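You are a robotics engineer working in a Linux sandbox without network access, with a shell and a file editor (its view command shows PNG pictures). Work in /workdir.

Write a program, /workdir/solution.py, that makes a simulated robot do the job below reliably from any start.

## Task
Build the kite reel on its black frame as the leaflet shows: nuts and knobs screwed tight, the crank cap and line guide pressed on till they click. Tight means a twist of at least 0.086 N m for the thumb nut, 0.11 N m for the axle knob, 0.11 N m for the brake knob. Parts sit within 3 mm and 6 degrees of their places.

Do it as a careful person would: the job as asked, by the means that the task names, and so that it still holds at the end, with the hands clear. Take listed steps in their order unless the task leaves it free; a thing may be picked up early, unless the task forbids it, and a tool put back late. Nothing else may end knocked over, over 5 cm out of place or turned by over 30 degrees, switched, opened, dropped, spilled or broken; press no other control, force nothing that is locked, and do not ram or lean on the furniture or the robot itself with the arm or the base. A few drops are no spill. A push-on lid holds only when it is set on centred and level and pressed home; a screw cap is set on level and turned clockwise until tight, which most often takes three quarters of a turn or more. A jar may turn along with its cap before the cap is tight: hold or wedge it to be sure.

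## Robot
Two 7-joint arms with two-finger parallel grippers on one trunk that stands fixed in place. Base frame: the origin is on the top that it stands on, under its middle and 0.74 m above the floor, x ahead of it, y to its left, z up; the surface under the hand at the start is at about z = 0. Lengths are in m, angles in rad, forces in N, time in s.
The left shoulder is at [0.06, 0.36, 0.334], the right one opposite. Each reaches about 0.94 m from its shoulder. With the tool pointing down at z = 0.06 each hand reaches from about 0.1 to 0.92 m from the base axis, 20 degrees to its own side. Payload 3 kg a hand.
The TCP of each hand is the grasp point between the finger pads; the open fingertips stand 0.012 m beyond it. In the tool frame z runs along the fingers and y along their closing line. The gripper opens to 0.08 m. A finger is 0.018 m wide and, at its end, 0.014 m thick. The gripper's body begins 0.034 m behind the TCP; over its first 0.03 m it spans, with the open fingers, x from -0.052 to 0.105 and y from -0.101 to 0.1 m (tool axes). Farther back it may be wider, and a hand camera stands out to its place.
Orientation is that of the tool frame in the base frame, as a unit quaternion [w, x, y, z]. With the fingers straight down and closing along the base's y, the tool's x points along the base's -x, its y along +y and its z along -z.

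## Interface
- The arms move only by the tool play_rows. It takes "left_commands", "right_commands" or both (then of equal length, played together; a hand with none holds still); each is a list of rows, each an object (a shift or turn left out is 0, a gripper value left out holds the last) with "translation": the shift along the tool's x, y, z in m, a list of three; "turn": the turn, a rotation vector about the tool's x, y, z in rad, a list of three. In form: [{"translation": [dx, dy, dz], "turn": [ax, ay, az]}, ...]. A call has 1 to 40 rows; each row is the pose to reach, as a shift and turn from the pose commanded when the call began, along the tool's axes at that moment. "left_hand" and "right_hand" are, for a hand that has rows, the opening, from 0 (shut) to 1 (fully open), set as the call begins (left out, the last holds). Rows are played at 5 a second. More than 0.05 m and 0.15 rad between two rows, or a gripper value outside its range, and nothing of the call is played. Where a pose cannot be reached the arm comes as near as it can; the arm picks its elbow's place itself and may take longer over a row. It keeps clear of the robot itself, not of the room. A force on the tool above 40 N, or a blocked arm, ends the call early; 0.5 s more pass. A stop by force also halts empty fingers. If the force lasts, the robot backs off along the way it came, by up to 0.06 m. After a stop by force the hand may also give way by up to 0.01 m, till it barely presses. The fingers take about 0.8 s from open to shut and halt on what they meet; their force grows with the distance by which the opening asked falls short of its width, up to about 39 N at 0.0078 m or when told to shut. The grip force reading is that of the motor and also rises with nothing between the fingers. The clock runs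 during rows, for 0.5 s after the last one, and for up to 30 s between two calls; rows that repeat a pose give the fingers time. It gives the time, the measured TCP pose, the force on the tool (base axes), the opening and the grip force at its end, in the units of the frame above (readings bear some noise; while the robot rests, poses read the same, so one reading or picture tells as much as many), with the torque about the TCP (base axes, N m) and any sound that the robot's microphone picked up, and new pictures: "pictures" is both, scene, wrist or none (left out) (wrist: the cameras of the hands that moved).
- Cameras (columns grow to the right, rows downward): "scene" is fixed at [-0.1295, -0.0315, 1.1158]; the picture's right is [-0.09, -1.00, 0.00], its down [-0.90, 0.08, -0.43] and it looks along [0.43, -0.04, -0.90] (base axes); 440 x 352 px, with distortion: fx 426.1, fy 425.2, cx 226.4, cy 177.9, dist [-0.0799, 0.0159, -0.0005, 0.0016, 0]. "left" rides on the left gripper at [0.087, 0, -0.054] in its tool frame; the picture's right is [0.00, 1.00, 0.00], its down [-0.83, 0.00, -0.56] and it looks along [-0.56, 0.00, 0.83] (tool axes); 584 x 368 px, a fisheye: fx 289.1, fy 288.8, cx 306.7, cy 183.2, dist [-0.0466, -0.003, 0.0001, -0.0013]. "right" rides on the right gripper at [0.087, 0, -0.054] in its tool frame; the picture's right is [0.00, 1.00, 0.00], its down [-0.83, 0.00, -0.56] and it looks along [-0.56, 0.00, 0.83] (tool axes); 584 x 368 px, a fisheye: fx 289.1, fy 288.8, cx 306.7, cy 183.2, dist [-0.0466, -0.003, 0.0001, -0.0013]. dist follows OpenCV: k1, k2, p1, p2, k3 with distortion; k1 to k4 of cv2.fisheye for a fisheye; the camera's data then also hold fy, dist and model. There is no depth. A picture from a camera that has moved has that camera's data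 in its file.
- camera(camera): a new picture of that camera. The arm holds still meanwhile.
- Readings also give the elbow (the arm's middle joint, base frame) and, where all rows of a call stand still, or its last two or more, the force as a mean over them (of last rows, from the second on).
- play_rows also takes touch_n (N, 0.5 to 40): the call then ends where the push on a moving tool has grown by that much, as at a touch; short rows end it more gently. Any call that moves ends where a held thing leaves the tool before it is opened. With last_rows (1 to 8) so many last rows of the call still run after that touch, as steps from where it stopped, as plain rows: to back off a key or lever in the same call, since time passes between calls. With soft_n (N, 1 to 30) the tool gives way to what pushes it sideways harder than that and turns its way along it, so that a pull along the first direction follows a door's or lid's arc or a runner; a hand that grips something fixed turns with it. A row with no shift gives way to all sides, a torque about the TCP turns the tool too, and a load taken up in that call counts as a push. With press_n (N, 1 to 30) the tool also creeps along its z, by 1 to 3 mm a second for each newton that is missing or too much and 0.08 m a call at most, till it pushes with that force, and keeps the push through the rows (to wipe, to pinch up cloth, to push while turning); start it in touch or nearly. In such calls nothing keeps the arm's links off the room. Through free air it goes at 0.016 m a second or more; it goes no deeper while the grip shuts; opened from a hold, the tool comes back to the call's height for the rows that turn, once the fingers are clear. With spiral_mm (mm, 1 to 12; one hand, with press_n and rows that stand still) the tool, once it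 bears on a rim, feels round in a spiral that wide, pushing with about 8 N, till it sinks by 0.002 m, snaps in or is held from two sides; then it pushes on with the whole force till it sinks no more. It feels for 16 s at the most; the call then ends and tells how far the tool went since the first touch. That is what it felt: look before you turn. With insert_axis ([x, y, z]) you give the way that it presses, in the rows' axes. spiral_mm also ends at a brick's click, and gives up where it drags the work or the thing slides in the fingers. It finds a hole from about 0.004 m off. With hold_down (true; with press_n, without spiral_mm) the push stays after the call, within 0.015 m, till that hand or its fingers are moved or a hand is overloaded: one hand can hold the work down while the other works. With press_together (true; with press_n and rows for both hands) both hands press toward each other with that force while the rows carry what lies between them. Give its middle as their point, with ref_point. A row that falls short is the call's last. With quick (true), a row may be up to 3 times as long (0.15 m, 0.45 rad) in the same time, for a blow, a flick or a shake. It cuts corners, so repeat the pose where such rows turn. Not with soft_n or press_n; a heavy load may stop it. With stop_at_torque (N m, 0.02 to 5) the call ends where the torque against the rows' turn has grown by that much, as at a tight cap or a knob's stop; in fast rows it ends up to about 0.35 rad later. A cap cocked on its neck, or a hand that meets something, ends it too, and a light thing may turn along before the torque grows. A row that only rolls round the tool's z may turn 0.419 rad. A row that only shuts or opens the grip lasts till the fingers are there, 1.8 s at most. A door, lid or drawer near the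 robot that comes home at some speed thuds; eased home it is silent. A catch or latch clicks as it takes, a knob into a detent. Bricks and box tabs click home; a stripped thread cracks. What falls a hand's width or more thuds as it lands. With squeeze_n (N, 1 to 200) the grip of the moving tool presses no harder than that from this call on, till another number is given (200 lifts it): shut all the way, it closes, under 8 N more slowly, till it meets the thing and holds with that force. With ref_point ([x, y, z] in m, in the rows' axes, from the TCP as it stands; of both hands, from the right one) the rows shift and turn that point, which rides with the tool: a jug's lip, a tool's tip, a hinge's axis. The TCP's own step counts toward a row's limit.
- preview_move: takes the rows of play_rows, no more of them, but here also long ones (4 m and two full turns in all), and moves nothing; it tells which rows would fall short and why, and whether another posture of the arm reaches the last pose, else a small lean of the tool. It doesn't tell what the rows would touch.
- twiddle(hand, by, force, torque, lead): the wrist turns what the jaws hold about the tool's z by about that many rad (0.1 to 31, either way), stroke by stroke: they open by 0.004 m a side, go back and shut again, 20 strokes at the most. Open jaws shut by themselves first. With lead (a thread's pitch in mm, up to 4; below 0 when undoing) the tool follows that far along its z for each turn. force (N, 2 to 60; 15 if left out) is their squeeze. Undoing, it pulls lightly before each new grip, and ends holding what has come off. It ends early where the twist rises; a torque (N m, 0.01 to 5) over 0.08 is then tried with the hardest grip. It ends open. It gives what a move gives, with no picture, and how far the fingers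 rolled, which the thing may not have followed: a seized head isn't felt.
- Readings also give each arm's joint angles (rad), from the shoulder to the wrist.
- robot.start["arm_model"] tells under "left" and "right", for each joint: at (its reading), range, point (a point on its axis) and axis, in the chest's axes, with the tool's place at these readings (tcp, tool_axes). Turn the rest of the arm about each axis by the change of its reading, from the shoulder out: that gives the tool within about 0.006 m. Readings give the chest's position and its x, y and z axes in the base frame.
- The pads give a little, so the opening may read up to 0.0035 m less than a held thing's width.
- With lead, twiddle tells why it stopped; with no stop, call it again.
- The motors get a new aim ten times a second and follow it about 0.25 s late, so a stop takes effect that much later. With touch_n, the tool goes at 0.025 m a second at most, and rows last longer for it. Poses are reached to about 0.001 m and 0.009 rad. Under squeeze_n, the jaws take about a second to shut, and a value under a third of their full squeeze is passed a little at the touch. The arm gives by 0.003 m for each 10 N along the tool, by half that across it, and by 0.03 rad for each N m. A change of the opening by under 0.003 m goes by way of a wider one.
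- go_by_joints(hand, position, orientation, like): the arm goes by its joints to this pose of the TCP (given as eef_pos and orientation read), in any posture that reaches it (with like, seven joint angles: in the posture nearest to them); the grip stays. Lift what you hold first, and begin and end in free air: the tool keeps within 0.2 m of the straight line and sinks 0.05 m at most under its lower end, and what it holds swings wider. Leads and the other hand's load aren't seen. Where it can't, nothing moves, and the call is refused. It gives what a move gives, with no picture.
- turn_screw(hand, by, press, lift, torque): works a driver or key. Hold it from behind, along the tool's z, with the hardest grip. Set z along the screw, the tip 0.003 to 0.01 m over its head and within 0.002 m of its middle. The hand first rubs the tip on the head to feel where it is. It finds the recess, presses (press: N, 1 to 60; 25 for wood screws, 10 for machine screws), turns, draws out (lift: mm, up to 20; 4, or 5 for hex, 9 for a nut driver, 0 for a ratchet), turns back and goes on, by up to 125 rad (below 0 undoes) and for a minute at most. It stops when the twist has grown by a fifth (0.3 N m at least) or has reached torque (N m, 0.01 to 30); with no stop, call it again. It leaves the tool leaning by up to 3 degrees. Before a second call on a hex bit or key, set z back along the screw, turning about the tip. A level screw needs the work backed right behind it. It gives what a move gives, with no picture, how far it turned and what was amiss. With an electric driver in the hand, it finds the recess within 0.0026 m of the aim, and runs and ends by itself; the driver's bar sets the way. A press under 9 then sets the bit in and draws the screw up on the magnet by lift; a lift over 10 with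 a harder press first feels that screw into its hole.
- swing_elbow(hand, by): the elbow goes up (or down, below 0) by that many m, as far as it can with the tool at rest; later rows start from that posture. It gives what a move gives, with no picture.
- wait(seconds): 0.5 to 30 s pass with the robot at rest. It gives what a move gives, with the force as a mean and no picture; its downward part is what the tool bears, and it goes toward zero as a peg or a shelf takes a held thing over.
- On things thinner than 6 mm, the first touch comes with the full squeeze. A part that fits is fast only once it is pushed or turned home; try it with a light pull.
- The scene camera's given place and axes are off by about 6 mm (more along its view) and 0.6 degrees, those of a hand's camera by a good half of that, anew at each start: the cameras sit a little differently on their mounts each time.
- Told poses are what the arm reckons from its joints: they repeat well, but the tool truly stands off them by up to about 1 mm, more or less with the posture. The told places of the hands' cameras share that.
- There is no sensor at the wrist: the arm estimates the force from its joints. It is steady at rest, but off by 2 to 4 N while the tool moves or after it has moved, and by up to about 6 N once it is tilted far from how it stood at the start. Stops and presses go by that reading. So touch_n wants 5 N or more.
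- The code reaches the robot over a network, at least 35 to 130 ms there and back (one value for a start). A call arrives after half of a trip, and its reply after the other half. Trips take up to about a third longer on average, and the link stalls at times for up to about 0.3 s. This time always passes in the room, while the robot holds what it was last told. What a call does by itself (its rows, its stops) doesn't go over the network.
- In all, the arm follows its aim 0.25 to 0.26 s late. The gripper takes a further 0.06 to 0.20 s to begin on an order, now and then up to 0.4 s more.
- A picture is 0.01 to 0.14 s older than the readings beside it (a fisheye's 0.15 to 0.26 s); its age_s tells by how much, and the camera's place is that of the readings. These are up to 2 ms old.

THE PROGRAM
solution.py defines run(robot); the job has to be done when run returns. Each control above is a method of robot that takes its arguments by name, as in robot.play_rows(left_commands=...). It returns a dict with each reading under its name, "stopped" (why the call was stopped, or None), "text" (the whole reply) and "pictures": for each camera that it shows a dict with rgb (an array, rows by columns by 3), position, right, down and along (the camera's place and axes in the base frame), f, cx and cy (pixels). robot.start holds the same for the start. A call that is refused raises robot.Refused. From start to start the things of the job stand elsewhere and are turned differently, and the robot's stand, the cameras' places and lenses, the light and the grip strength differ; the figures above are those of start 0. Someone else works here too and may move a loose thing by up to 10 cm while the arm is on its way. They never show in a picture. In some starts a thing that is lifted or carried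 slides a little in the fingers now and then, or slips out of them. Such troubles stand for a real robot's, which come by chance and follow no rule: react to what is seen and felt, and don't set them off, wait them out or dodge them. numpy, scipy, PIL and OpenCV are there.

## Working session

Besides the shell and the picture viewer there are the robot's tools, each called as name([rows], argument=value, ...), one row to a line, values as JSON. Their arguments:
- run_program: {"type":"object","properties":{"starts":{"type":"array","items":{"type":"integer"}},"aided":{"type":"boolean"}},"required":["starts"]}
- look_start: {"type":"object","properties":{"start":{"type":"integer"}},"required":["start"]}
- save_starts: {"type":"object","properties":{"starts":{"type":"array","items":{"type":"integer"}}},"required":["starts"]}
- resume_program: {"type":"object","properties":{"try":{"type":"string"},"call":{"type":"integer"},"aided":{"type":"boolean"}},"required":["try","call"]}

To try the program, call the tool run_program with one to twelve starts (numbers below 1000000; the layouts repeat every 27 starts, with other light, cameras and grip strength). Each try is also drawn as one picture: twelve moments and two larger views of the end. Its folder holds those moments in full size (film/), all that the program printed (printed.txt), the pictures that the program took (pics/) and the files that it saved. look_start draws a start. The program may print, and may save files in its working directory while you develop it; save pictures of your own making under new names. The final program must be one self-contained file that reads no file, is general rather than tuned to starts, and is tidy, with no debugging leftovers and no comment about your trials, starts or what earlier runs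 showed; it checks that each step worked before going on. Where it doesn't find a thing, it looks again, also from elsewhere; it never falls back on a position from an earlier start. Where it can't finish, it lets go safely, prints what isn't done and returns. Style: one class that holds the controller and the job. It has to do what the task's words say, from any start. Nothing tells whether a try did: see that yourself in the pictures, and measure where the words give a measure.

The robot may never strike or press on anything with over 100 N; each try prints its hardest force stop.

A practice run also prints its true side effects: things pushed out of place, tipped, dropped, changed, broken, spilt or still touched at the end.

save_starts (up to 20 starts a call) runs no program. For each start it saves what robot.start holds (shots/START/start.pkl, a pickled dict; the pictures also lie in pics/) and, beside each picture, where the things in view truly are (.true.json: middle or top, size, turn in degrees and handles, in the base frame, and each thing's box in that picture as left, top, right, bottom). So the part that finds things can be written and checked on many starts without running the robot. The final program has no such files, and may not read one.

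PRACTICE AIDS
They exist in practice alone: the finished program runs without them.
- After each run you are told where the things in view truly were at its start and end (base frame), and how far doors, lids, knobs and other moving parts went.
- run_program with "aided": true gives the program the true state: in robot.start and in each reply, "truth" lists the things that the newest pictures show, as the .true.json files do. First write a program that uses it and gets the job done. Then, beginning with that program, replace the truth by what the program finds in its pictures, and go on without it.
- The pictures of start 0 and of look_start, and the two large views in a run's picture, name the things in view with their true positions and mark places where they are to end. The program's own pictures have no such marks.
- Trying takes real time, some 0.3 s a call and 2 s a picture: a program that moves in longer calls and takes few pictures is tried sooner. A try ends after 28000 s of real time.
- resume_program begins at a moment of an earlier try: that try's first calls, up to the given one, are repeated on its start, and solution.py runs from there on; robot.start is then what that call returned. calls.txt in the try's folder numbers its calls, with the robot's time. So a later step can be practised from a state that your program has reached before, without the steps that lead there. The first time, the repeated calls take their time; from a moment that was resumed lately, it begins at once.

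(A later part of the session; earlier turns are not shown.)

```bash
cd /workdir; cat src/a_head.py src/b_shapes.py src/c_robot.py src/c_job.py src/d_geom.py
```

```text
"""Builds the kite reel on its frame with two arms, guided by the two hand cameras.

The hands survey the table, calibrate their cameras on the frame and then fit the parts in the
leaflet's order. Every part is found again just before it is gripped, measured in the fingers,
and checked by touch and by sight once it is in place. Lengths are in m and angles in rad.
"""
from itertools import islice, permutations, product
from types import SimpleNamespace

import cv2
import numpy as np
from scipy.spatial import cKDTree
from scipy.spatial.transform import Rotation

SIDE = {"left": 1.0, "right": -1.0}
OTHER = {"left": "right", "right": "left"}
UP = np.array([0.0, 0.0, 1.0])

# Shapes are lists of upright solids (x, y, a, b, bottom, top), given in mm: a box with half
# sides a and b, or a cylinder of radius a where b is 0. A negative a marks an opening or a
# ring on a top face.
STUD_RADIUS, CRANK_RADIUS = 0.0402, 0.0575
STUD_ANGLES = np.radians([60.0, 180.0, 300.0])
STUDS = [(1000 * STUD_RADIUS * np.cos(a), 1000 * STUD_RADIUS * np.sin(a)) for a in STUD_ANGLES]
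SHAPES = {name: np.array(solids) / 1000 for name, solids in {
    "jig": [(0, -47.2, 31.7, 171.8, 0, 6.1), (0, 110.8, 11.8, 2.8, 6.1, 18.3)]
    + [(x, y, 3.5, 0, 6.1, 6.9) for x in (-24, 24) for y in (-210.1, 116.1)]
    + [(x, y, 4.4, 15, 6.1, 18.3) for x in (-20.1, 20.1) for y in (-75, 80.1)],
    "bar": [(0, -47, 14, 153, 6, 20), (0, -148, 12, 52, 6, 31)],
    "axle": [(0, 0, 4, 0, 20, 78.4), (0, 0, 3, 0, 78.4, 88.9)],
    "brake post": [(0, -86.1, 8, 0, 20, 65.2), (0, -86.1, 3, 0, 65.2, 76.3)],
    "socket": [(0, 92.1, 9.5, 7.7, 20, 31.3), (0, 92.1, -6.2, -4.2, 31.4, 31.4)],
    "stand": [(0, 0, 19, 19, 0, 18)],
    "leaflet": [(2 + z * 0.45, 0, 4, 212, 0, z + 8) for z in range(0, 270, 10)],
    "unseen": [(650, 100, 290, 600, 0, 270)],
    "spacer": [(0, 0, 10.9, 0, 0.5, 9.7), (0, 0, -4.4, 0, 9.8, 9.8)],
    "bearing": [(0, 0, 10.9, 0, 0, 6.5)] + [(0, 0, -r, 0, 7.7, 7.7) for r in (8.5, 6.7, 4.2)],
    "studded flange": [(0, 0, 69.7, 0, 0, 4.2), (0, 0, 16.9, 0, 4.2, 21.9), (0, 0, -11.4, 0, 22, 22)]
    + [(x, y, 2.5, 0, 4.2, 43.2) for x, y in STUDS],
    "spool": [(0, 0, 58.1, 0, 1.4, 26.2), (0, 0, -43.8, 0, 26.3, 26.3)],
    "crank flange": [(0, 0, 69.7, 0, 0, 3.9), (0, 0, 16.8, 0, 3.9, 15.7), (0, 0, -11.3, 0, 15.8, 15.8),
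                     (1000 * CRANK_RADIUS, 0, 3.4, 0, 3.9, 46.2)]
    + [(x, y, -3, 0, 4, 4) for x, y in STUDS],
    "thumb nut": [(0, 0, 9.6, 0, 0.8, 10.8), (0, 0, 9, 0, 10.8, 15.9)],
    "axle knob": [(0, 0, 15, 0, 0.6, 12.3), (0, 0, 14.5, 0, 12.3, 19.2)],
    "crank grip": [(0, 0, 9.9, 0, 0.8, 33.6), (0, 0, -4.4, 0, 33.7, 33.7)],
    "crank cap": [(0, 0, 7.8, 0, 0.5, 11.1)],
    "brake knob": [(0, 0, 20, 0, 1.2, 2.6), (0, 0, 12, 0, 2.6, 12.4), (0, 0, 11.5, 0, 12.4, 21.1)],
    "line guide": [(0, 0, 5.5, 4, 1.1, 10.6), (0, 0, 10.5, 5.4, 10.6, 39.1)],
}.items()}


# The arm: offsets from joint to joint, and balls (x, y, z, radius) that cover each link.
SHOULDER = np.array([0.06, 0.36, 0.334])
LINKS = np.array([[0, 0, 0], [0, 0, 0], [0, 0, 0.316], [0.0825, 0, 0], [-0.0825, 0, 0.384],
                  [0, 0, 0], [-0.088, 0, 0]])
TOOL_LENGTH = 0.207
LINK_BALLS = {link: np.array(balls) / 1000 for link, balls in {
    1: [(0, 55, 0, 65), (0, -55, 0, 65), (0, 0, 90, 62), (0, 0, 160, 60), (0, 0, 230, 60)],
    3: [(0, 55, 0, 58), (0, -55, 0, 58)],
    4: [(0, 0, -310, 60), (0, 0, -250, 60), (0, 30, -200, 55), (0, 75, -150, 35),
        (0, 80, -100, 35), (0, 80, -50, 40), (0, 65, 0, 55)],
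    5: [(0, 0, 0, 50)],
    6: [(0, 0, -250, 48), (0, 0, -200, 48), (0, 0, -140, 48), (0, 60, -125, 30), (0, -60, -125, 30),
        (0, -70, -65, 36), (0, -35, -67, 38), (-12, 0, -67, 42), (0, 35, -67, 38), (0, 70, -65, 36),
        (87, 0, -56, 21), (55, 0, -75, 12), (0, 30, -10, 24), (0, -30, -10, 24)],
}.items()}
RADII = np.concatenate([balls[:, 3] for balls in LINK_BALLS.values()])
UPPER_ARM, FOREARM, WRIST, GRIPPER, FINGERS = 0, 5, 14, 20, 27
TRUNK = np.array(
    [(x, side * (360 + y), z, radius) for side in (1, -1) for x, y, z, radius in (
        (60, 0, 30, 75), (60, 0, 90, 70), (60, 0, 150, 62), (60, 0, 210, 62), (60, 0, 270, 65),
        (-20, 35, 20, 65), (-20, -35, 20, 65), (-20, 0, 70, 65))]
    + [(0, 0, 30, 55), (0, 0, 80, 55), (40, 0, 110, 35)]
    + [(-20 - z / 20, 0, z, 30) for z in range(150, 1000, 50)]) / 1000
PARKED = np.array([-1.1, -0.3, 0.0, 2.2, 0.0, 1.24, -0.3])
FINGERTIP, FULL_OPENING, ARM_MARGIN = 0.012, 0.08, 0.045
CAMERA_PITCH, LENS_CIRCLE, EDGE_TRUST = -0.5982, 1.0, 1.0
TRAVEL_HEIGHT, SURVEY_HEIGHT = 0.17, 0.33
STATIONS = ((0.3, 0.65), (0.42, 0.45), (0.38, 0.2), (0.28, 0.05), (0.3, -0.2))
SURVEY = ((0.36, 0.58, 0), (0.33, 0.08, 0), (0.36, 0.1, np.pi), (0.46, 0.36, np.pi), (0.33, 0.64, np.pi))

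def rot(axis, angle):
    """Rotation matrices about the x (0), y (1) or z (2) axis."""
    angle = np.asarray(angle, float)
    i, j = (axis + 1) % 3, (axis + 2) % 3
    matrix = np.zeros(angle.shape + (3, 3))
    matrix[..., axis, axis] = 1
    matrix[..., i, i] = matrix[..., j, j] = np.cos(angle)
    matrix[..., j, i], matrix[..., i, j] = np.sin(angle), -np.sin(angle)
    return matrix


def wrap(angle, period=2 * np.pi):
    return (angle + period / 2) % period - period / 2


def heading(yaw):
    return np.array([np.cos(yaw), np.sin(yaw), 0.0])


def tool_axes(yaw, lean=0.0):
    """The tool pointing down with its camera looking along yaw; lean swings the tips that way."""
    return rot(2, yaw) @ rot(1, -lean) @ np.diag([-1.0, 1.0, -1.0])


def make_pose(position, yaw=0.0):
    """A pose is (x, y, z, yaw, tilt about x, tilt about y)."""
    return np.r_[position, yaw, 0.0, 0.0]


def pose_axes(pose):
    return rot(0, pose[..., 4]) @ rot(1, pose[..., 5]) @ rot(2, pose[..., 3])


def pose_grid(pose, shift, step, turn=0.0, turn_step=1.0):
    """Poses on a grid round this one, which is the middle entry."""
    shifts = np.arange(-round(shift / step), round(shift / step) + 1) * step
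    turns = np.arange(-round(turn / turn_step), round(turn / turn_step) + 1) * turn_step
    grid = np.meshgrid(shifts, shifts, 0.0, turns, 0.0, 0.0, indexing="ij")
    return pose + np.stack(grid, -1).reshape(-1, 6)


def grown(solids, margin):
    solids = solids[solids[:, 2] > 0]
    return solids + margin * np.c_[np.zeros((len(solids), 2)), np.ones(len(solids)),
                                   solids[:, 3] > 0, -np.ones(len(solids)), np.ones(len(solids))]


def moved(solids, x=0.0, y=0.0, z=0.0):
    return solids + [x, y, 0, 0, z, z]


def hand_solids(opening):
    """The gripper as boxes in the tool's frame: fingertips, finger roots, body, fitting, camera."""
    gap = opening / 2
    fingers = [(0, side * (gap + middle), width, thickness, back, front) for side in (-1, 1)
               for middle, width, thickness, back, front in
               ((0.007, 0.009, 0.007, -0.012, 0.012), (0.014, 0.0105, 0.012, -0.034, -0.012))]
    return np.array(fingers + [(0, 0, 0.024, 0.1, -0.1, -0.034), (0, 0, 0.033, 0.103, -0.1, -0.05),
                               (-0.04, 0, 0.012, 0.018, -0.085, -0.046),
                               (0.087, 0, 0.018, 0.014, -0.075, -0.036)])


def edges_of(solids, eye):
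    """Points and tangents along the rings, and along the solids' outlines as seen from the eye."""
    points, tangents = [], []

    def line(start, end):
        start, end = np.array(start), np.array(end)
        count = int(np.clip(np.linalg.norm(end - start) / 0.00151, 2, 30))
        points.append(start + (np.arange(count)[:, None] + 0.5) / count * (end - start))
        tangents.append(np.tile((end - start) / np.linalg.norm(end - start), (count, 1)))

    def arc(x, y, z, radius, first, last):
        count = 2 + int(np.clip(radius / 0.0012, 2, 20) * (last - first))
        angles = first + (np.arange(count) + 0.5) / count * (last - first)
        points.append(np.c_[x + radius * np.cos(angles), y + radius * np.sin(angles), 0 * angles + z])
        tangents.append(np.c_[-np.sin(angles), np.cos(angles), 0 * angles])

    for x, y, a, b, bottom, top in solids:
        if b:
            corners = [(x - a, y - b), (x + a, y - b), (x + a, y + b), (x - a, y + b)]
            facing = [eye[0] < x - a, eye[1] < y - b, eye[0] > x + a, eye[1] > y + b]
            for k, corner in enumerate(corners):
                z = bottom if facing[k] else top
                line((*corners[k - 1], z), (*corner, z))
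                if a > 0 and facing[k] != facing[(k + 1) % 4]:
                    line((*corner, bottom), (*corner, top))
        elif a < 0:
            arc(x, y, top, -a, 0.0, 2 * np.pi)
        else:
            towards = np.arctan2(eye[1] - y, eye[0] - x)
            half = np.arccos(min(1.0, a / (np.hypot(eye[0] - x, eye[1] - y) + 1e-9)))
            arc(x, y, bottom, a, towards - half, towards + half)
            arc(x, y, top, a, towards + half, towards - half + 2 * np.pi)
            for angle in (towards - half, towards + half):
                flank = x + a * np.cos(angle), y + a * np.sin(angle)
                line((*flank, bottom), (*flank, top))
    return np.vstack(points), np.vstack(tangents)


def hidden(points, eye, solids):
    """Which points have one of the solids between them and the eye."""
    x, y, a, b, bottom, top = grown(solids, -0.0002).T
    start = points[..., None, :] - np.c_[x, y, (bottom + top) / 2]
    way = (eye - points)[..., None, :] + 1e-12
    half = np.c_[a, np.where(b > 0, b, a), (top - bottom) / 2]
    first, second = (-half - start) / way, (half - start) / way
    enter, leave = np.minimum(first, second).max(-1), np.maximum(first, second).min(-1)
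    length = (way[..., :2] ** 2).sum(-1)
    nearest = -(start[..., :2] * way[..., :2]).sum(-1) / length
    miss = ((start[..., :2] + nearest[..., None] * way[..., :2]) ** 2).sum(-1)
    chord = np.sqrt(np.maximum(a * a - miss, 0) / length)
    enter = np.where(b > 0, enter, np.maximum(enter, nearest - chord))
    leave = np.where(b > 0, leave, np.minimum(leave, nearest + chord))
    return (np.maximum(enter, 0) < np.minimum(leave, 1)).any(-1)
```

```bash
cd /workdir; cat src/e_kin.py src/k_class.py src/m_motion.py src/v_vision.py
```

```text
def top_points(solids, step=0.004):
    """Points that cover the top faces of the solids."""
    points = []
    for x, y, a, b, _, top in solids[solids[:, 2] > 0]:
        across, along = np.meshgrid(*(np.linspace(-1, 1, int(2 * half / step) + 3)
                                      for half in (a, b or a)))
        shrink = 1.0 if b else np.maximum(1.0, np.hypot(across, along))
        points.append(np.c_[(x + a * across / shrink).ravel(),
                            (y + (b or a) * along / shrink).ravel(), np.full(across.size, top)])
    return np.vstack(points)


def joint_frames(hand, joints):
    """The place and axes of each joint's frame; the last one is the tool's."""
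    joints = np.asarray(joints, float)
    place = np.broadcast_to(SHOULDER * [1, SIDE[hand], 1], joints.shape[:-1] + (3,))
    axes, frames = np.eye(3), []
    for k in range(7):
        place = place + axes @ LINKS[k]
        axes = axes @ (rot(1, joints[..., k]) if k % 2 else rot(2, -SIDE[hand] * joints[..., k]))
        frames.append((place, axes))
    return frames[:6] + [(place + TOOL_LENGTH * axes[..., 2], axes)]


def arm_balls(hand, joints):
    frames = joint_frames(hand, joints)
    return np.concatenate([frames[k][0][..., None, :] + balls[:, :3] @ frames[k][1].swapaxes(-1, -2)
                           for k, balls in LINK_BALLS.items()], -2)


def ball_gap(centres, radii, other_centres, other_radii):
    distances = np.linalg.norm(centres[..., :, None, :] - other_centres[..., None, :, :], axis=-1)
    return (distances - radii[:, None] - other_radii).min((-1, -2))


def postures(hand, position, axes, rolls):
    """Closed-form inverse kinematics: four postures for each angle of the last joint."""
    sense = -SIDE[hand]
    rolls = np.repeat(rolls, 4)
    wrist_way, shoulder_way = np.resize([1, 1, -1, -1], len(rolls)), np.resize([1, -1], len(rolls))
    flange = axes @ rot(2, -sense * rolls)
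    wrist = position - TOOL_LENGTH * axes[:, 2] - flange @ LINKS[6]
    reach = SHOULDER * [1, SIDE[hand], 1] - wrist
    upper, fore = LINKS[2] + LINKS[3], LINKS[4]
    lengths = np.linalg.norm(upper), np.linalg.norm(fore)
    with np.errstate(invalid="ignore"):
        elbow = (np.arccos(((reach ** 2).sum(1) - upper @ upper - fore @ fore) / 2 / np.prod(lengths))
                 + np.arctan2(upper[0], upper[2]) - np.arctan2(fore[0], fore[2]))
        from_elbow = -rot(1, -elbow) @ upper - fore
        from_flange = np.einsum("nij,ni->nj", flange, reach)
        bend = (wrist_way * np.arccos(from_elbow[:, 2] / np.hypot(*from_flange[:, ::2].T))
                - np.arctan2(from_flange[:, 0], from_flange[:, 2]))
    bend = wrap(bend - 1.3) + 1.3
    from_wrist = np.einsum("nij,nj->ni", rot(1, bend), from_flange)
    twist = wrap(np.arctan2(from_elbow[:, 1], from_elbow[:, 0])
                 - np.arctan2(from_wrist[:, 1], from_wrist[:, 0]))
    arm = flange @ rot(1, -bend) @ rot(2, -twist) @ rot(1, -elbow)
    return np.c_[sense * np.arctan2(shoulder_way * arm[:, 1, 2], shoulder_way * arm[:, 0, 2]),
                 shoulder_way * np.arccos(np.clip(arm[:, 2, 2], -1, 1)),
                 sense * np.arctan2(shoulder_way * arm[:, 2, 1], -shoulder_way * arm[:, 2, 0]),
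                 elbow, sense * twist, bend, rolls]


CAMERA_AXES = rot(1, CAMERA_PITCH) @ rot(2, np.pi / 2)
TOPS = {kind: top_points(solids, 0.008 if kind == "leaflet" else 0.004)
        for kind, solids in SHAPES.items()}


class ReelBuilder:
    """The robot's controller and the job of building the reel."""

    def __init__(self, robot):
        self.robot, self.reading = robot, robot.start
        self.limits = np.array(robot.start["arm_model"]["left"]["range"])
        self.aim = {hand: (self.tcp(hand), self.tool(hand)) for hand in SIDE}
        self.mount = {hand: np.zeros(6) for hand in SIDE}
        self.held = {hand: None for hand in SIDE}
        self.fixtures, self.parts, self.frame = [], [], {}

    # ---------------------------------------------------------------- readings and plain moves

    def call(self, control, **arguments):
        self.reading = getattr(self.robot, control)(**arguments)
        return self.reading

    def tcp(self, hand):
        return np.array(self.reading[hand + "_eef_pos"])

    def tool(self, hand):
        return Rotation.from_quat(np.roll(self.reading[hand + "_orientation"], -1)).as_matrix()

    def joints(self, hand):
        return np.array(self.reading[hand + "_joint angles"])

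    def width(self, hand):
        return self.reading[hand + "_grip_width"]

    def took_aim(self, hand, position=None, axes=None):
        """Notes the commanded pose, from which rows count; after a stop it is the measured one."""
        if position is None or np.linalg.norm(position - self.tcp(hand)) > 0.015:
            position, axes = self.tcp(hand), self.tool(hand)
        self.aim[hand] = position, axes

    def move(self, hand, position, axes=None, step=0.04, rest=0, **options):
        """Moves the tool along a straight line; tells whether it went the whole way."""
        start, frame = self.aim[hand]
        axes = frame if axes is None else axes
        shift, turn = (position - start) @ frame, Rotation.from_matrix(frame.T @ axes).as_rotvec()
        count = min(40 - rest, 1 + int(max(np.linalg.norm(shift) / step, np.linalg.norm(turn) / 0.1)))
        rows = [{"translation": (shift * share).tolist(), "turn": (turn * share).tolist()}
                for share in np.minimum(np.arange(1, count + rest + 1) / count, 1)]
        reply = self.call("play_rows", **{hand + "_commands": rows}, **options)
        self.took_aim(hand, None if reply["stopped"] or "press_n" in options else position, axes)
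        return not reply["stopped"]

    def shift(self, hand, by, **options):
        return self.move(hand, self.aim[hand][0] + by, **options)

    def set_opening(self, hand, opening):
        share = float(np.clip(opening / FULL_OPENING, 0, 1))
        self.shift(hand, np.zeros(3), rest=2, **{hand + "_hand": share})

    def settle(self, hand, position, axes):
        """Nudges the tool until the measured pose is this one; joint friction leaves it short."""
        for _ in range(7):
            miss = position - self.tcp(hand)
            turn = Rotation.from_matrix(axes @ self.tool(hand).T).as_rotvec()
            if np.abs(miss / [1, 1, 2.5]).max() < 0.00026 and np.abs(turn).max() < 0.007:
                return
            self.move(hand, self.aim[hand][0] + 0.6 * miss,
                      Rotation.from_rotvec(0.5 * turn).as_matrix() @ self.aim[hand][1])

    # ---------------------------------------------------------------- planning the way

    def obstacles(self, without=None):
        """Points on top of everything that stands on the table."""
        things = [thing for thing in self.fixtures + self.parts
                  if thing is not without and thing.state != "held"]
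        return np.vstack([np.array([[0.0, 0.0, -1.0]])] + [
            thing.pose[:3] + TOPS[thing.kind] @ pose_axes(thing.pose).T for thing in things])

    @staticmethod
    def hand_gap(position, axes, opening, points):
        """The least distance between the points and the gripper on its way down to this pose."""
        local = (points - position) @ axes
        local = local[(np.abs(local[:, :2]) < 0.13).all(1) & (local[:, 2] < 0.04)][:, None]
        x, y, a, b, _, front = hand_solids(opening).T
        outside = np.stack([np.abs(local[..., 0] - x) - a, np.abs(local[..., 1] - y) - b,
                            local[..., 2] - front], -1)
        gaps = np.linalg.norm(np.maximum(outside, 0), axis=-1) + np.minimum(outside.max(-1), 0)
        return gaps.min(initial=0.025)

    def robot_gap(self, hand, joints):
        """The arm's least distance from the trunk, the other arm and itself."""
        balls = arm_balls(hand, joints)[..., :FINGERS, :]
        other = OTHER[hand]
        centres = np.vstack([TRUNK[:, :3], arm_balls(other, self.joints(other))])
        radii, sizes = RADII[:FINGERS], np.r_[TRUNK[:, 3], RADII + ARM_MARGIN]
        return np.min([
            ball_gap(balls[..., FOREARM:, :], radii[FOREARM:], centres, sizes),
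            ball_gap(balls[..., WRIST:, :], radii[WRIST:], balls[..., :FOREARM, :], radii[:FOREARM]),
            ball_gap(balls[..., GRIPPER:, :], radii[GRIPPER:], balls[..., FOREARM:WRIST - 1, :],
                     radii[FOREARM:WRIST - 1])], axis=0)

    def posture(self, hand, position, axes, room, roll_room=0.15):
        """The plainest posture above this pose from which the tool can come straight down to it.

        Returns the joint angles and their cost, or None if no posture is clear all the way.
        """
        rolls = np.arange(*self.limits[6], 0.05)
        joints = np.array([postures(hand, np.r_[position[:2], z], axes, rolls)
                           for z in np.linspace(max(position[2], TRAVEL_HEIGHT), position[2], 4)])
        margins = np.minimum(joints - self.limits[:, 0], self.limits[:, 1] - joints)
        margins = np.nan_to_num(margins - np.r_[np.full(6, 0.04), roll_room], nan=-1.0)
        either_shoulder = margins.reshape(4, -1, 2, 7).max(2).min(0).repeat(2, 0)
        margins = np.minimum(margins[0], either_shoulder)
        usable = (margins > 0).all(1) & (np.ptp(joints[..., 4], axis=0) < 1.5)
        if not usable.any():
            return None
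        costs = (np.abs(joints[0][:, [2, 4]]).sum(1) + 4 * np.maximum(0.2 - margins, 0).sum(1))[usable]
        order = np.argsort(costs)
        order = np.r_[order[:8], order[8::4]]
        joints, costs = joints[:, usable][:, order], costs[order]
        table_gaps = room.query(arm_balls(hand, joints[-1])[:, :GRIPPER])[0] - RADII[:GRIPPER]
        gaps = np.minimum(self.robot_gap(hand, joints).min(0), table_gaps.min(1) - 0.01)
        costs = np.where(gaps > 0.003, costs + 30 * np.maximum(0.03 - gaps, 0), np.inf)
        return (joints[0, costs.argmin()], costs.min()) if np.isfinite(costs.min()) else None

    def way_gap(self, hand, start, end, room):
        """The least clearance of the arm and its load on a straight way in joint space."""
        joints = np.linspace(start, end, 2 + int(np.abs(end - start).max() / 0.07))
        balls = arm_balls(hand, joints)
        gaps = [self.robot_gap(hand, joints).min(), (room.query(balls)[0] - RADII).min(),
                (balls[..., 2] - RADII).min() - 0.06]
        if held := self.held[hand]:
            place, axes = joint_frames(hand, joints)[6]
            rims = edges_of(SHAPES[held.part.kind], UP)[0][::12] @ held.axes.T + held.offset
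            rims = place[:, None] + rims @ axes.swapaxes(-1, -2)
            gaps += [room.query(rims)[0].min(),
                     ball_gap(rims, np.zeros(rims.shape[1]), TRUNK[:, :3], TRUNK[:, 3]).min()]
        return min(gaps)

    def clear_ways(self, hand, start, goal):
        """Ways between two postures as lists of stops: short, roomy ones first, then narrow ones."""
        room = cKDTree(self.obstacles())
        wanted = min(0.025, *(self.way_gap(hand, end, end, room) - 0.004 for end in (start, goal)))

        def candidates():
            yield np.array([start, goal])
            stations = [found[0] for (x, y), z in product(STATIONS, (0.2, 0.34))
                        if (found := self.posture(hand, np.array([x, y * SIDE[hand], z]),
                                                  tool_axes(0.0), room))]
            detours = [np.array([start, *stops, goal]) for count in (1, 2)
                       for stops in permutations(stations, count)]
            detours.sort(key=lambda way: np.linalg.norm(np.diff(way[:, :6], axis=0), axis=1).sum())
            yield from detours[:60]

        narrow = []
        for way in candidates():
            way[:, 6] = np.linspace(start[6], goal[6], len(way))
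            gap = min(self.way_gap(hand, a, b, room) for a, b in zip(way, way[1:]))
            if gap >= wanted:
                yield way
            elif gap >= wanted - 0.017:
                narrow.append((gap - 0.003 * len(way), way))
        yield from (way for _, way in sorted(narrow, key=lambda entry: -entry[0]))

    def go_to_joints(self, hand, goal, tries=3):
        """Goes to a posture on a checked way, in stages short enough for the arm to keep to it."""
        start = self.joints(hand)
        for way in islice(self.clear_ways(hand, start, goal), tries):
            stages = [np.linspace(a, b, 2 + int(np.abs(b - a)[:6].max() / 1.2))[1:]
                      for a, b in zip(way, way[1:])]
            try:
                for joints in np.vstack(stages):
                    place, axes = joint_frames(hand, joints)[6]
                    reply = self.call(
                        "go_by_joints", hand=hand, position=place.tolist(), like=joints.tolist(),
                        orientation=np.roll(Rotation.from_matrix(axes).as_quat(), 1).tolist())
                    self.took_aim(hand, None if reply["stopped"] else place, axes)
                    if reply["stopped"]:
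                        return False
                return True
            except self.robot.Refused:
                if np.abs(self.joints(hand) - start).max() > 0.05:
                    return self.go_to_joints(hand, goal, tries - 1)
        return False

    def rise(self, hand, height):
        if self.aim[hand][0][2] < height - 0.002:
            self.shift(hand, UP * (height - self.aim[hand][0][2]))

    def park(self, hand):
        """Takes the arm to its rest at the side, trying again from higher up if it must."""
        if np.abs(self.joints(hand) - PARKED).max() < 0.05:
            return
        for height in (TRAVEL_HEIGHT, 0.26, SURVEY_HEIGHT):
            self.rise(hand, height)
            if self.go_to_joints(hand, PARKED):
                return
        raise RuntimeError(f"the {hand} arm finds no way to its rest")

    def travel(self, hand, position, axes, roll_room=0.15):
        """Takes the tool over the things on the table to above this pose, and down to it."""
        self.park(OTHER[hand])
        found = self.posture(hand, position, axes, cKDTree(self.obstacles()), roll_room)
        if not found:
            return False
        self.rise(hand, TRAVEL_HEIGHT)
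        return (self.go_to_joints(hand, found[0])
                and (position[2] >= TRAVEL_HEIGHT or self.move(hand, position, axes)))
    # ---------------------------------------------------------------- cameras

    def make_view(self, hand, picture):
        """Bundles a hand camera's picture with its lens, its told place and the tool's pose."""
        axes = np.array([picture["right"], picture["down"], picture["along"]], float).T
        axes = Rotation.from_matrix(axes).as_matrix()
        return SimpleNamespace(
            hand=hand, axes=axes, place=np.array(picture["position"], float),
            focus=np.array([picture["f"], picture["fy"]]),
            middle=np.array([picture["cx"], picture["cy"]]), dist=np.array(picture["dist"]),
            image=cv2.GaussianBlur(picture["rgb"].astype(np.float32), (0, 0), 0.6),
            tcp=self.tcp(hand), tool=axes @ CAMERA_AXES.T, opening=self.width(hand),
            held=self.held[hand], colours=None)

    def eye(self, view, mount=None):
        """The camera's true place and axes: the told ones, corrected by the calibration."""
        mount = self.mount[view.hand] if mount is None else mount
        return (view.place + view.axes @ mount[:3],
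                view.axes @ Rotation.from_rotvec(mount[3:]).as_matrix())

    def project(self, view, points, mount=None):
        place, axes = self.eye(view, mount)
        local = (points - place) @ axes
        across = np.hypot(local[..., 0], local[..., 1]) + 1e-12
        angle = np.arctan2(across, local[..., 2])
        bent = angle * np.polyval(np.r_[view.dist[::-1], 1.0], np.minimum(angle, 1.4) ** 2)
        return local[..., :2] * (bent / across)[..., None] * view.focus + view.middle

    def on_plane(self, view, pixels, height):
        """Where the rays of these pixels meet the level plane at that height."""
        flat = (np.asarray(pixels, float) - view.middle) / view.focus
        bent = np.linalg.norm(flat, axis=-1) + 1e-12
        angle = bent
        for _ in range(8):
            angle = bent / np.polyval(np.r_[view.dist[::-1], 1.0], angle ** 2)
        place, axes = self.eye(view)
        rays = np.concatenate([flat * (np.sin(angle) / bent)[..., None],
                               np.cos(angle)[..., None]], -1) @ axes.T
        return place + rays * ((height - place[2]) / np.minimum(rays[..., 2], -1e-3))[..., None]

    def in_sight(self, view, points, past_load=True):
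        """Which points lie in the picture, hidden neither by the hand nor by what it holds."""
        pixels = self.project(view, points)
        rows, columns = view.image.shape[:2]
        seen = ((pixels > 3) & (pixels < [columns - 4, rows - 4])).all(-1)
        seen &= np.linalg.norm((pixels - view.middle) / view.focus, axis=-1) < LENS_CIRCLE
        place = self.eye(view)[0]
        gripper = hand_solids(view.opening)[:-1] + [0, 0, 0.001, 0.001, 0, 0.001]
        seen &= ~hidden((points - view.tcp) @ view.tool, (place - view.tcp) @ view.tool, gripper)
        if view.held and past_load:
            origin, axes = view.tcp + view.tool @ view.held.offset, view.tool @ view.held.axes
            seen &= ~hidden((points - origin) @ axes, (place - origin) @ axes,
                            grown(SHAPES[view.held.part.kind], 0.002))
        return seen

    # ---------------------------------------------------------------- fitting shapes to edges

    def outline(self, view, solids, pose, cover=(), past_load=True):
        """The points and tangents of the solids' edges that this view can see."""
        axes = pose_axes(pose)
        place = (self.eye(view)[0] - pose[:3]) @ axes
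        points, tangents = edges_of(solids, place)
        seen = ~hidden(points, place, np.vstack([solids, *cover]))
        seen &= self.in_sight(view, pose[:3] + points @ axes.T, past_load)
        return points[seen], tangents[seen]

    def profiles(self, view, points, tangents, poses, steps):
        """Edge strength across each outline point, at these steps in pixels, for each pose."""
        axes = np.swapaxes(pose_axes(poses), -1, -2)
        world = poses[..., None, :3] + points @ axes
        pixels = self.project(view, world)
        along = self.project(view, world + 1e-4 * tangents @ axes) - pixels
        normals = along[..., ::-1] * [1, -1] / (np.linalg.norm(along, axis=-1)[..., None] + 1e-12)
        spots = (pixels[..., None, :] + normals[..., None, :] * steps[:, None]).astype(np.float32)
        spots = spots.reshape((len(poses), -1, 2) if poses.ndim > 1 else (-1, len(steps), 2))
        colours = cv2.remap(view.image, spots, None, cv2.INTER_CUBIC, None, cv2.BORDER_REPLICATE)
        colours = colours.reshape(pixels.shape[:-1] + (len(steps), 3))
        change = (colours[..., 2:, :] - colours[..., :-2, :]) / (steps[2] - steps[0])
        grey = change.mean(-1)
        strength = np.sqrt(grey ** 2 + 2 * ((change - grey[..., None]) ** 2).sum(-1))
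        return pixels, normals, strength / (colours.mean((-1, -2))[..., None] + 40)

    def best_pose(self, view, solids, poses, cover=(), past_load=True):
        """Of several poses, the one whose outline lies best on the picture's edges."""
        middle = poses[len(poses) // 2]
        points, tangents = self.outline(view, solids, middle, cover, past_load)
        if len(points) < 8:
            return middle, 0.0
        thin = slice(None, None, 1 + len(points) // 250)
        strength = self.profiles(view, points[thin], tangents[thin], poses,
                                 np.array([-1.0, 0.0, 1.0]))[2][..., 0]
        scores = (strength / (strength + 0.06)).mean(-1)
        return poses[scores.argmax()], scores.max()

    def match(self, view, solids, pose, reach, cover=(), past_load=True):
        """Pairs each outline point with the strongest edge within reach pixels of it."""
        points, tangents = self.outline(view, solids, pose, cover, past_load)
        if len(points) < 4:
            return None
        steps = np.arange(-reach - 1, reach + 1.01, 0.5)
        pixels, normals, strength = self.profiles(view, points, tangents, pose, steps)
        before, here, after = strength[:, :-2], strength[:, 1:-1], strength[:, 2:]
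        steps = steps[2:-2]
        peaks = here * (here >= before) * (here > after)
        rows = np.arange(len(points))
        best = rows, (peaks * np.exp(-0.5 * (steps / reach) ** 2)).argmax(1)
        curve = np.minimum(before[best] - 2 * here[best] + after[best], -1e-9)
        shift = steps[best[1]] + 0.25 * np.clip((before[best] - after[best]) / curve, -1, 1)
        return SimpleNamespace(view=view, points=points, normals=normals,
                               pixels=pixels + normals * shift[:, None],
                               weights=peaks[best] ** 2 / (peaks[best] ** 2 + 0.04 ** 2))

    def solve(self, matches, pose, prior, spread, scale, mount_spread=(0.0,) * 6):
        """Robust least squares for a pose, and for the camera's mount where that is left free.

        Returns the pose, the mount and the share of the outline that lies on an edge.
        """
        hand = matches[0].view.hand
        state, prior = np.r_[pose, self.mount[hand]], np.r_[prior, np.zeros(6)]
        spread = np.r_[spread, mount_spread]
        free = np.flatnonzero(spread)
        strengths = np.concatenate([m.weights for m in matches])

        def misses(x):
            axes = pose_axes(x[:6])
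            return np.concatenate([
                ((self.project(m.view, x[:3] + m.points @ axes.T,
                               x[6:] if m.view.hand == hand else None) - m.pixels)
                 * m.normals).sum(1) for m in matches])

        miss = misses(state)
        slopes = np.array([(misses(state + 1e-5 * np.eye(12)[k]) - miss) / 1e-5 for k in free]).T
        for softness in (3.0, 1.5, 1.0, 1.0):
            weights = EDGE_TRUST * strengths / (1 + (miss / (scale * softness)) ** 2) ** 2
            stiffness = slopes.T @ (slopes * weights[:, None]) + np.diag(spread[free] ** -2.0)
            pull = slopes.T @ (weights * miss) + (state - prior)[free] / spread[free] ** 2
            state[free] -= np.linalg.solve(stiffness, pull)
            miss = misses(state)
        return state[:6], state[6:], float(np.mean(strengths * (np.abs(miss) < 0.9)))

    def fit(self, views, solids, pose, spread, cover=(), reach=3.0, past_load=True):
        """Refines the pose of the solids on the edges in these views; also gives the fit's worth."""
        prior, worth = pose.copy(), 0.0
        for reach, scale in ((reach, reach / 2), (2.0, 0.9), (1.5, 0.6)):
            matches = [m for view in views
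                       if (m := self.match(view, solids, pose, reach, cover, past_load))]
            if not matches:
                return prior, 0.0
            pose, _, worth = self.solve(matches, pose, prior, spread, scale)
        return pose, worth
```

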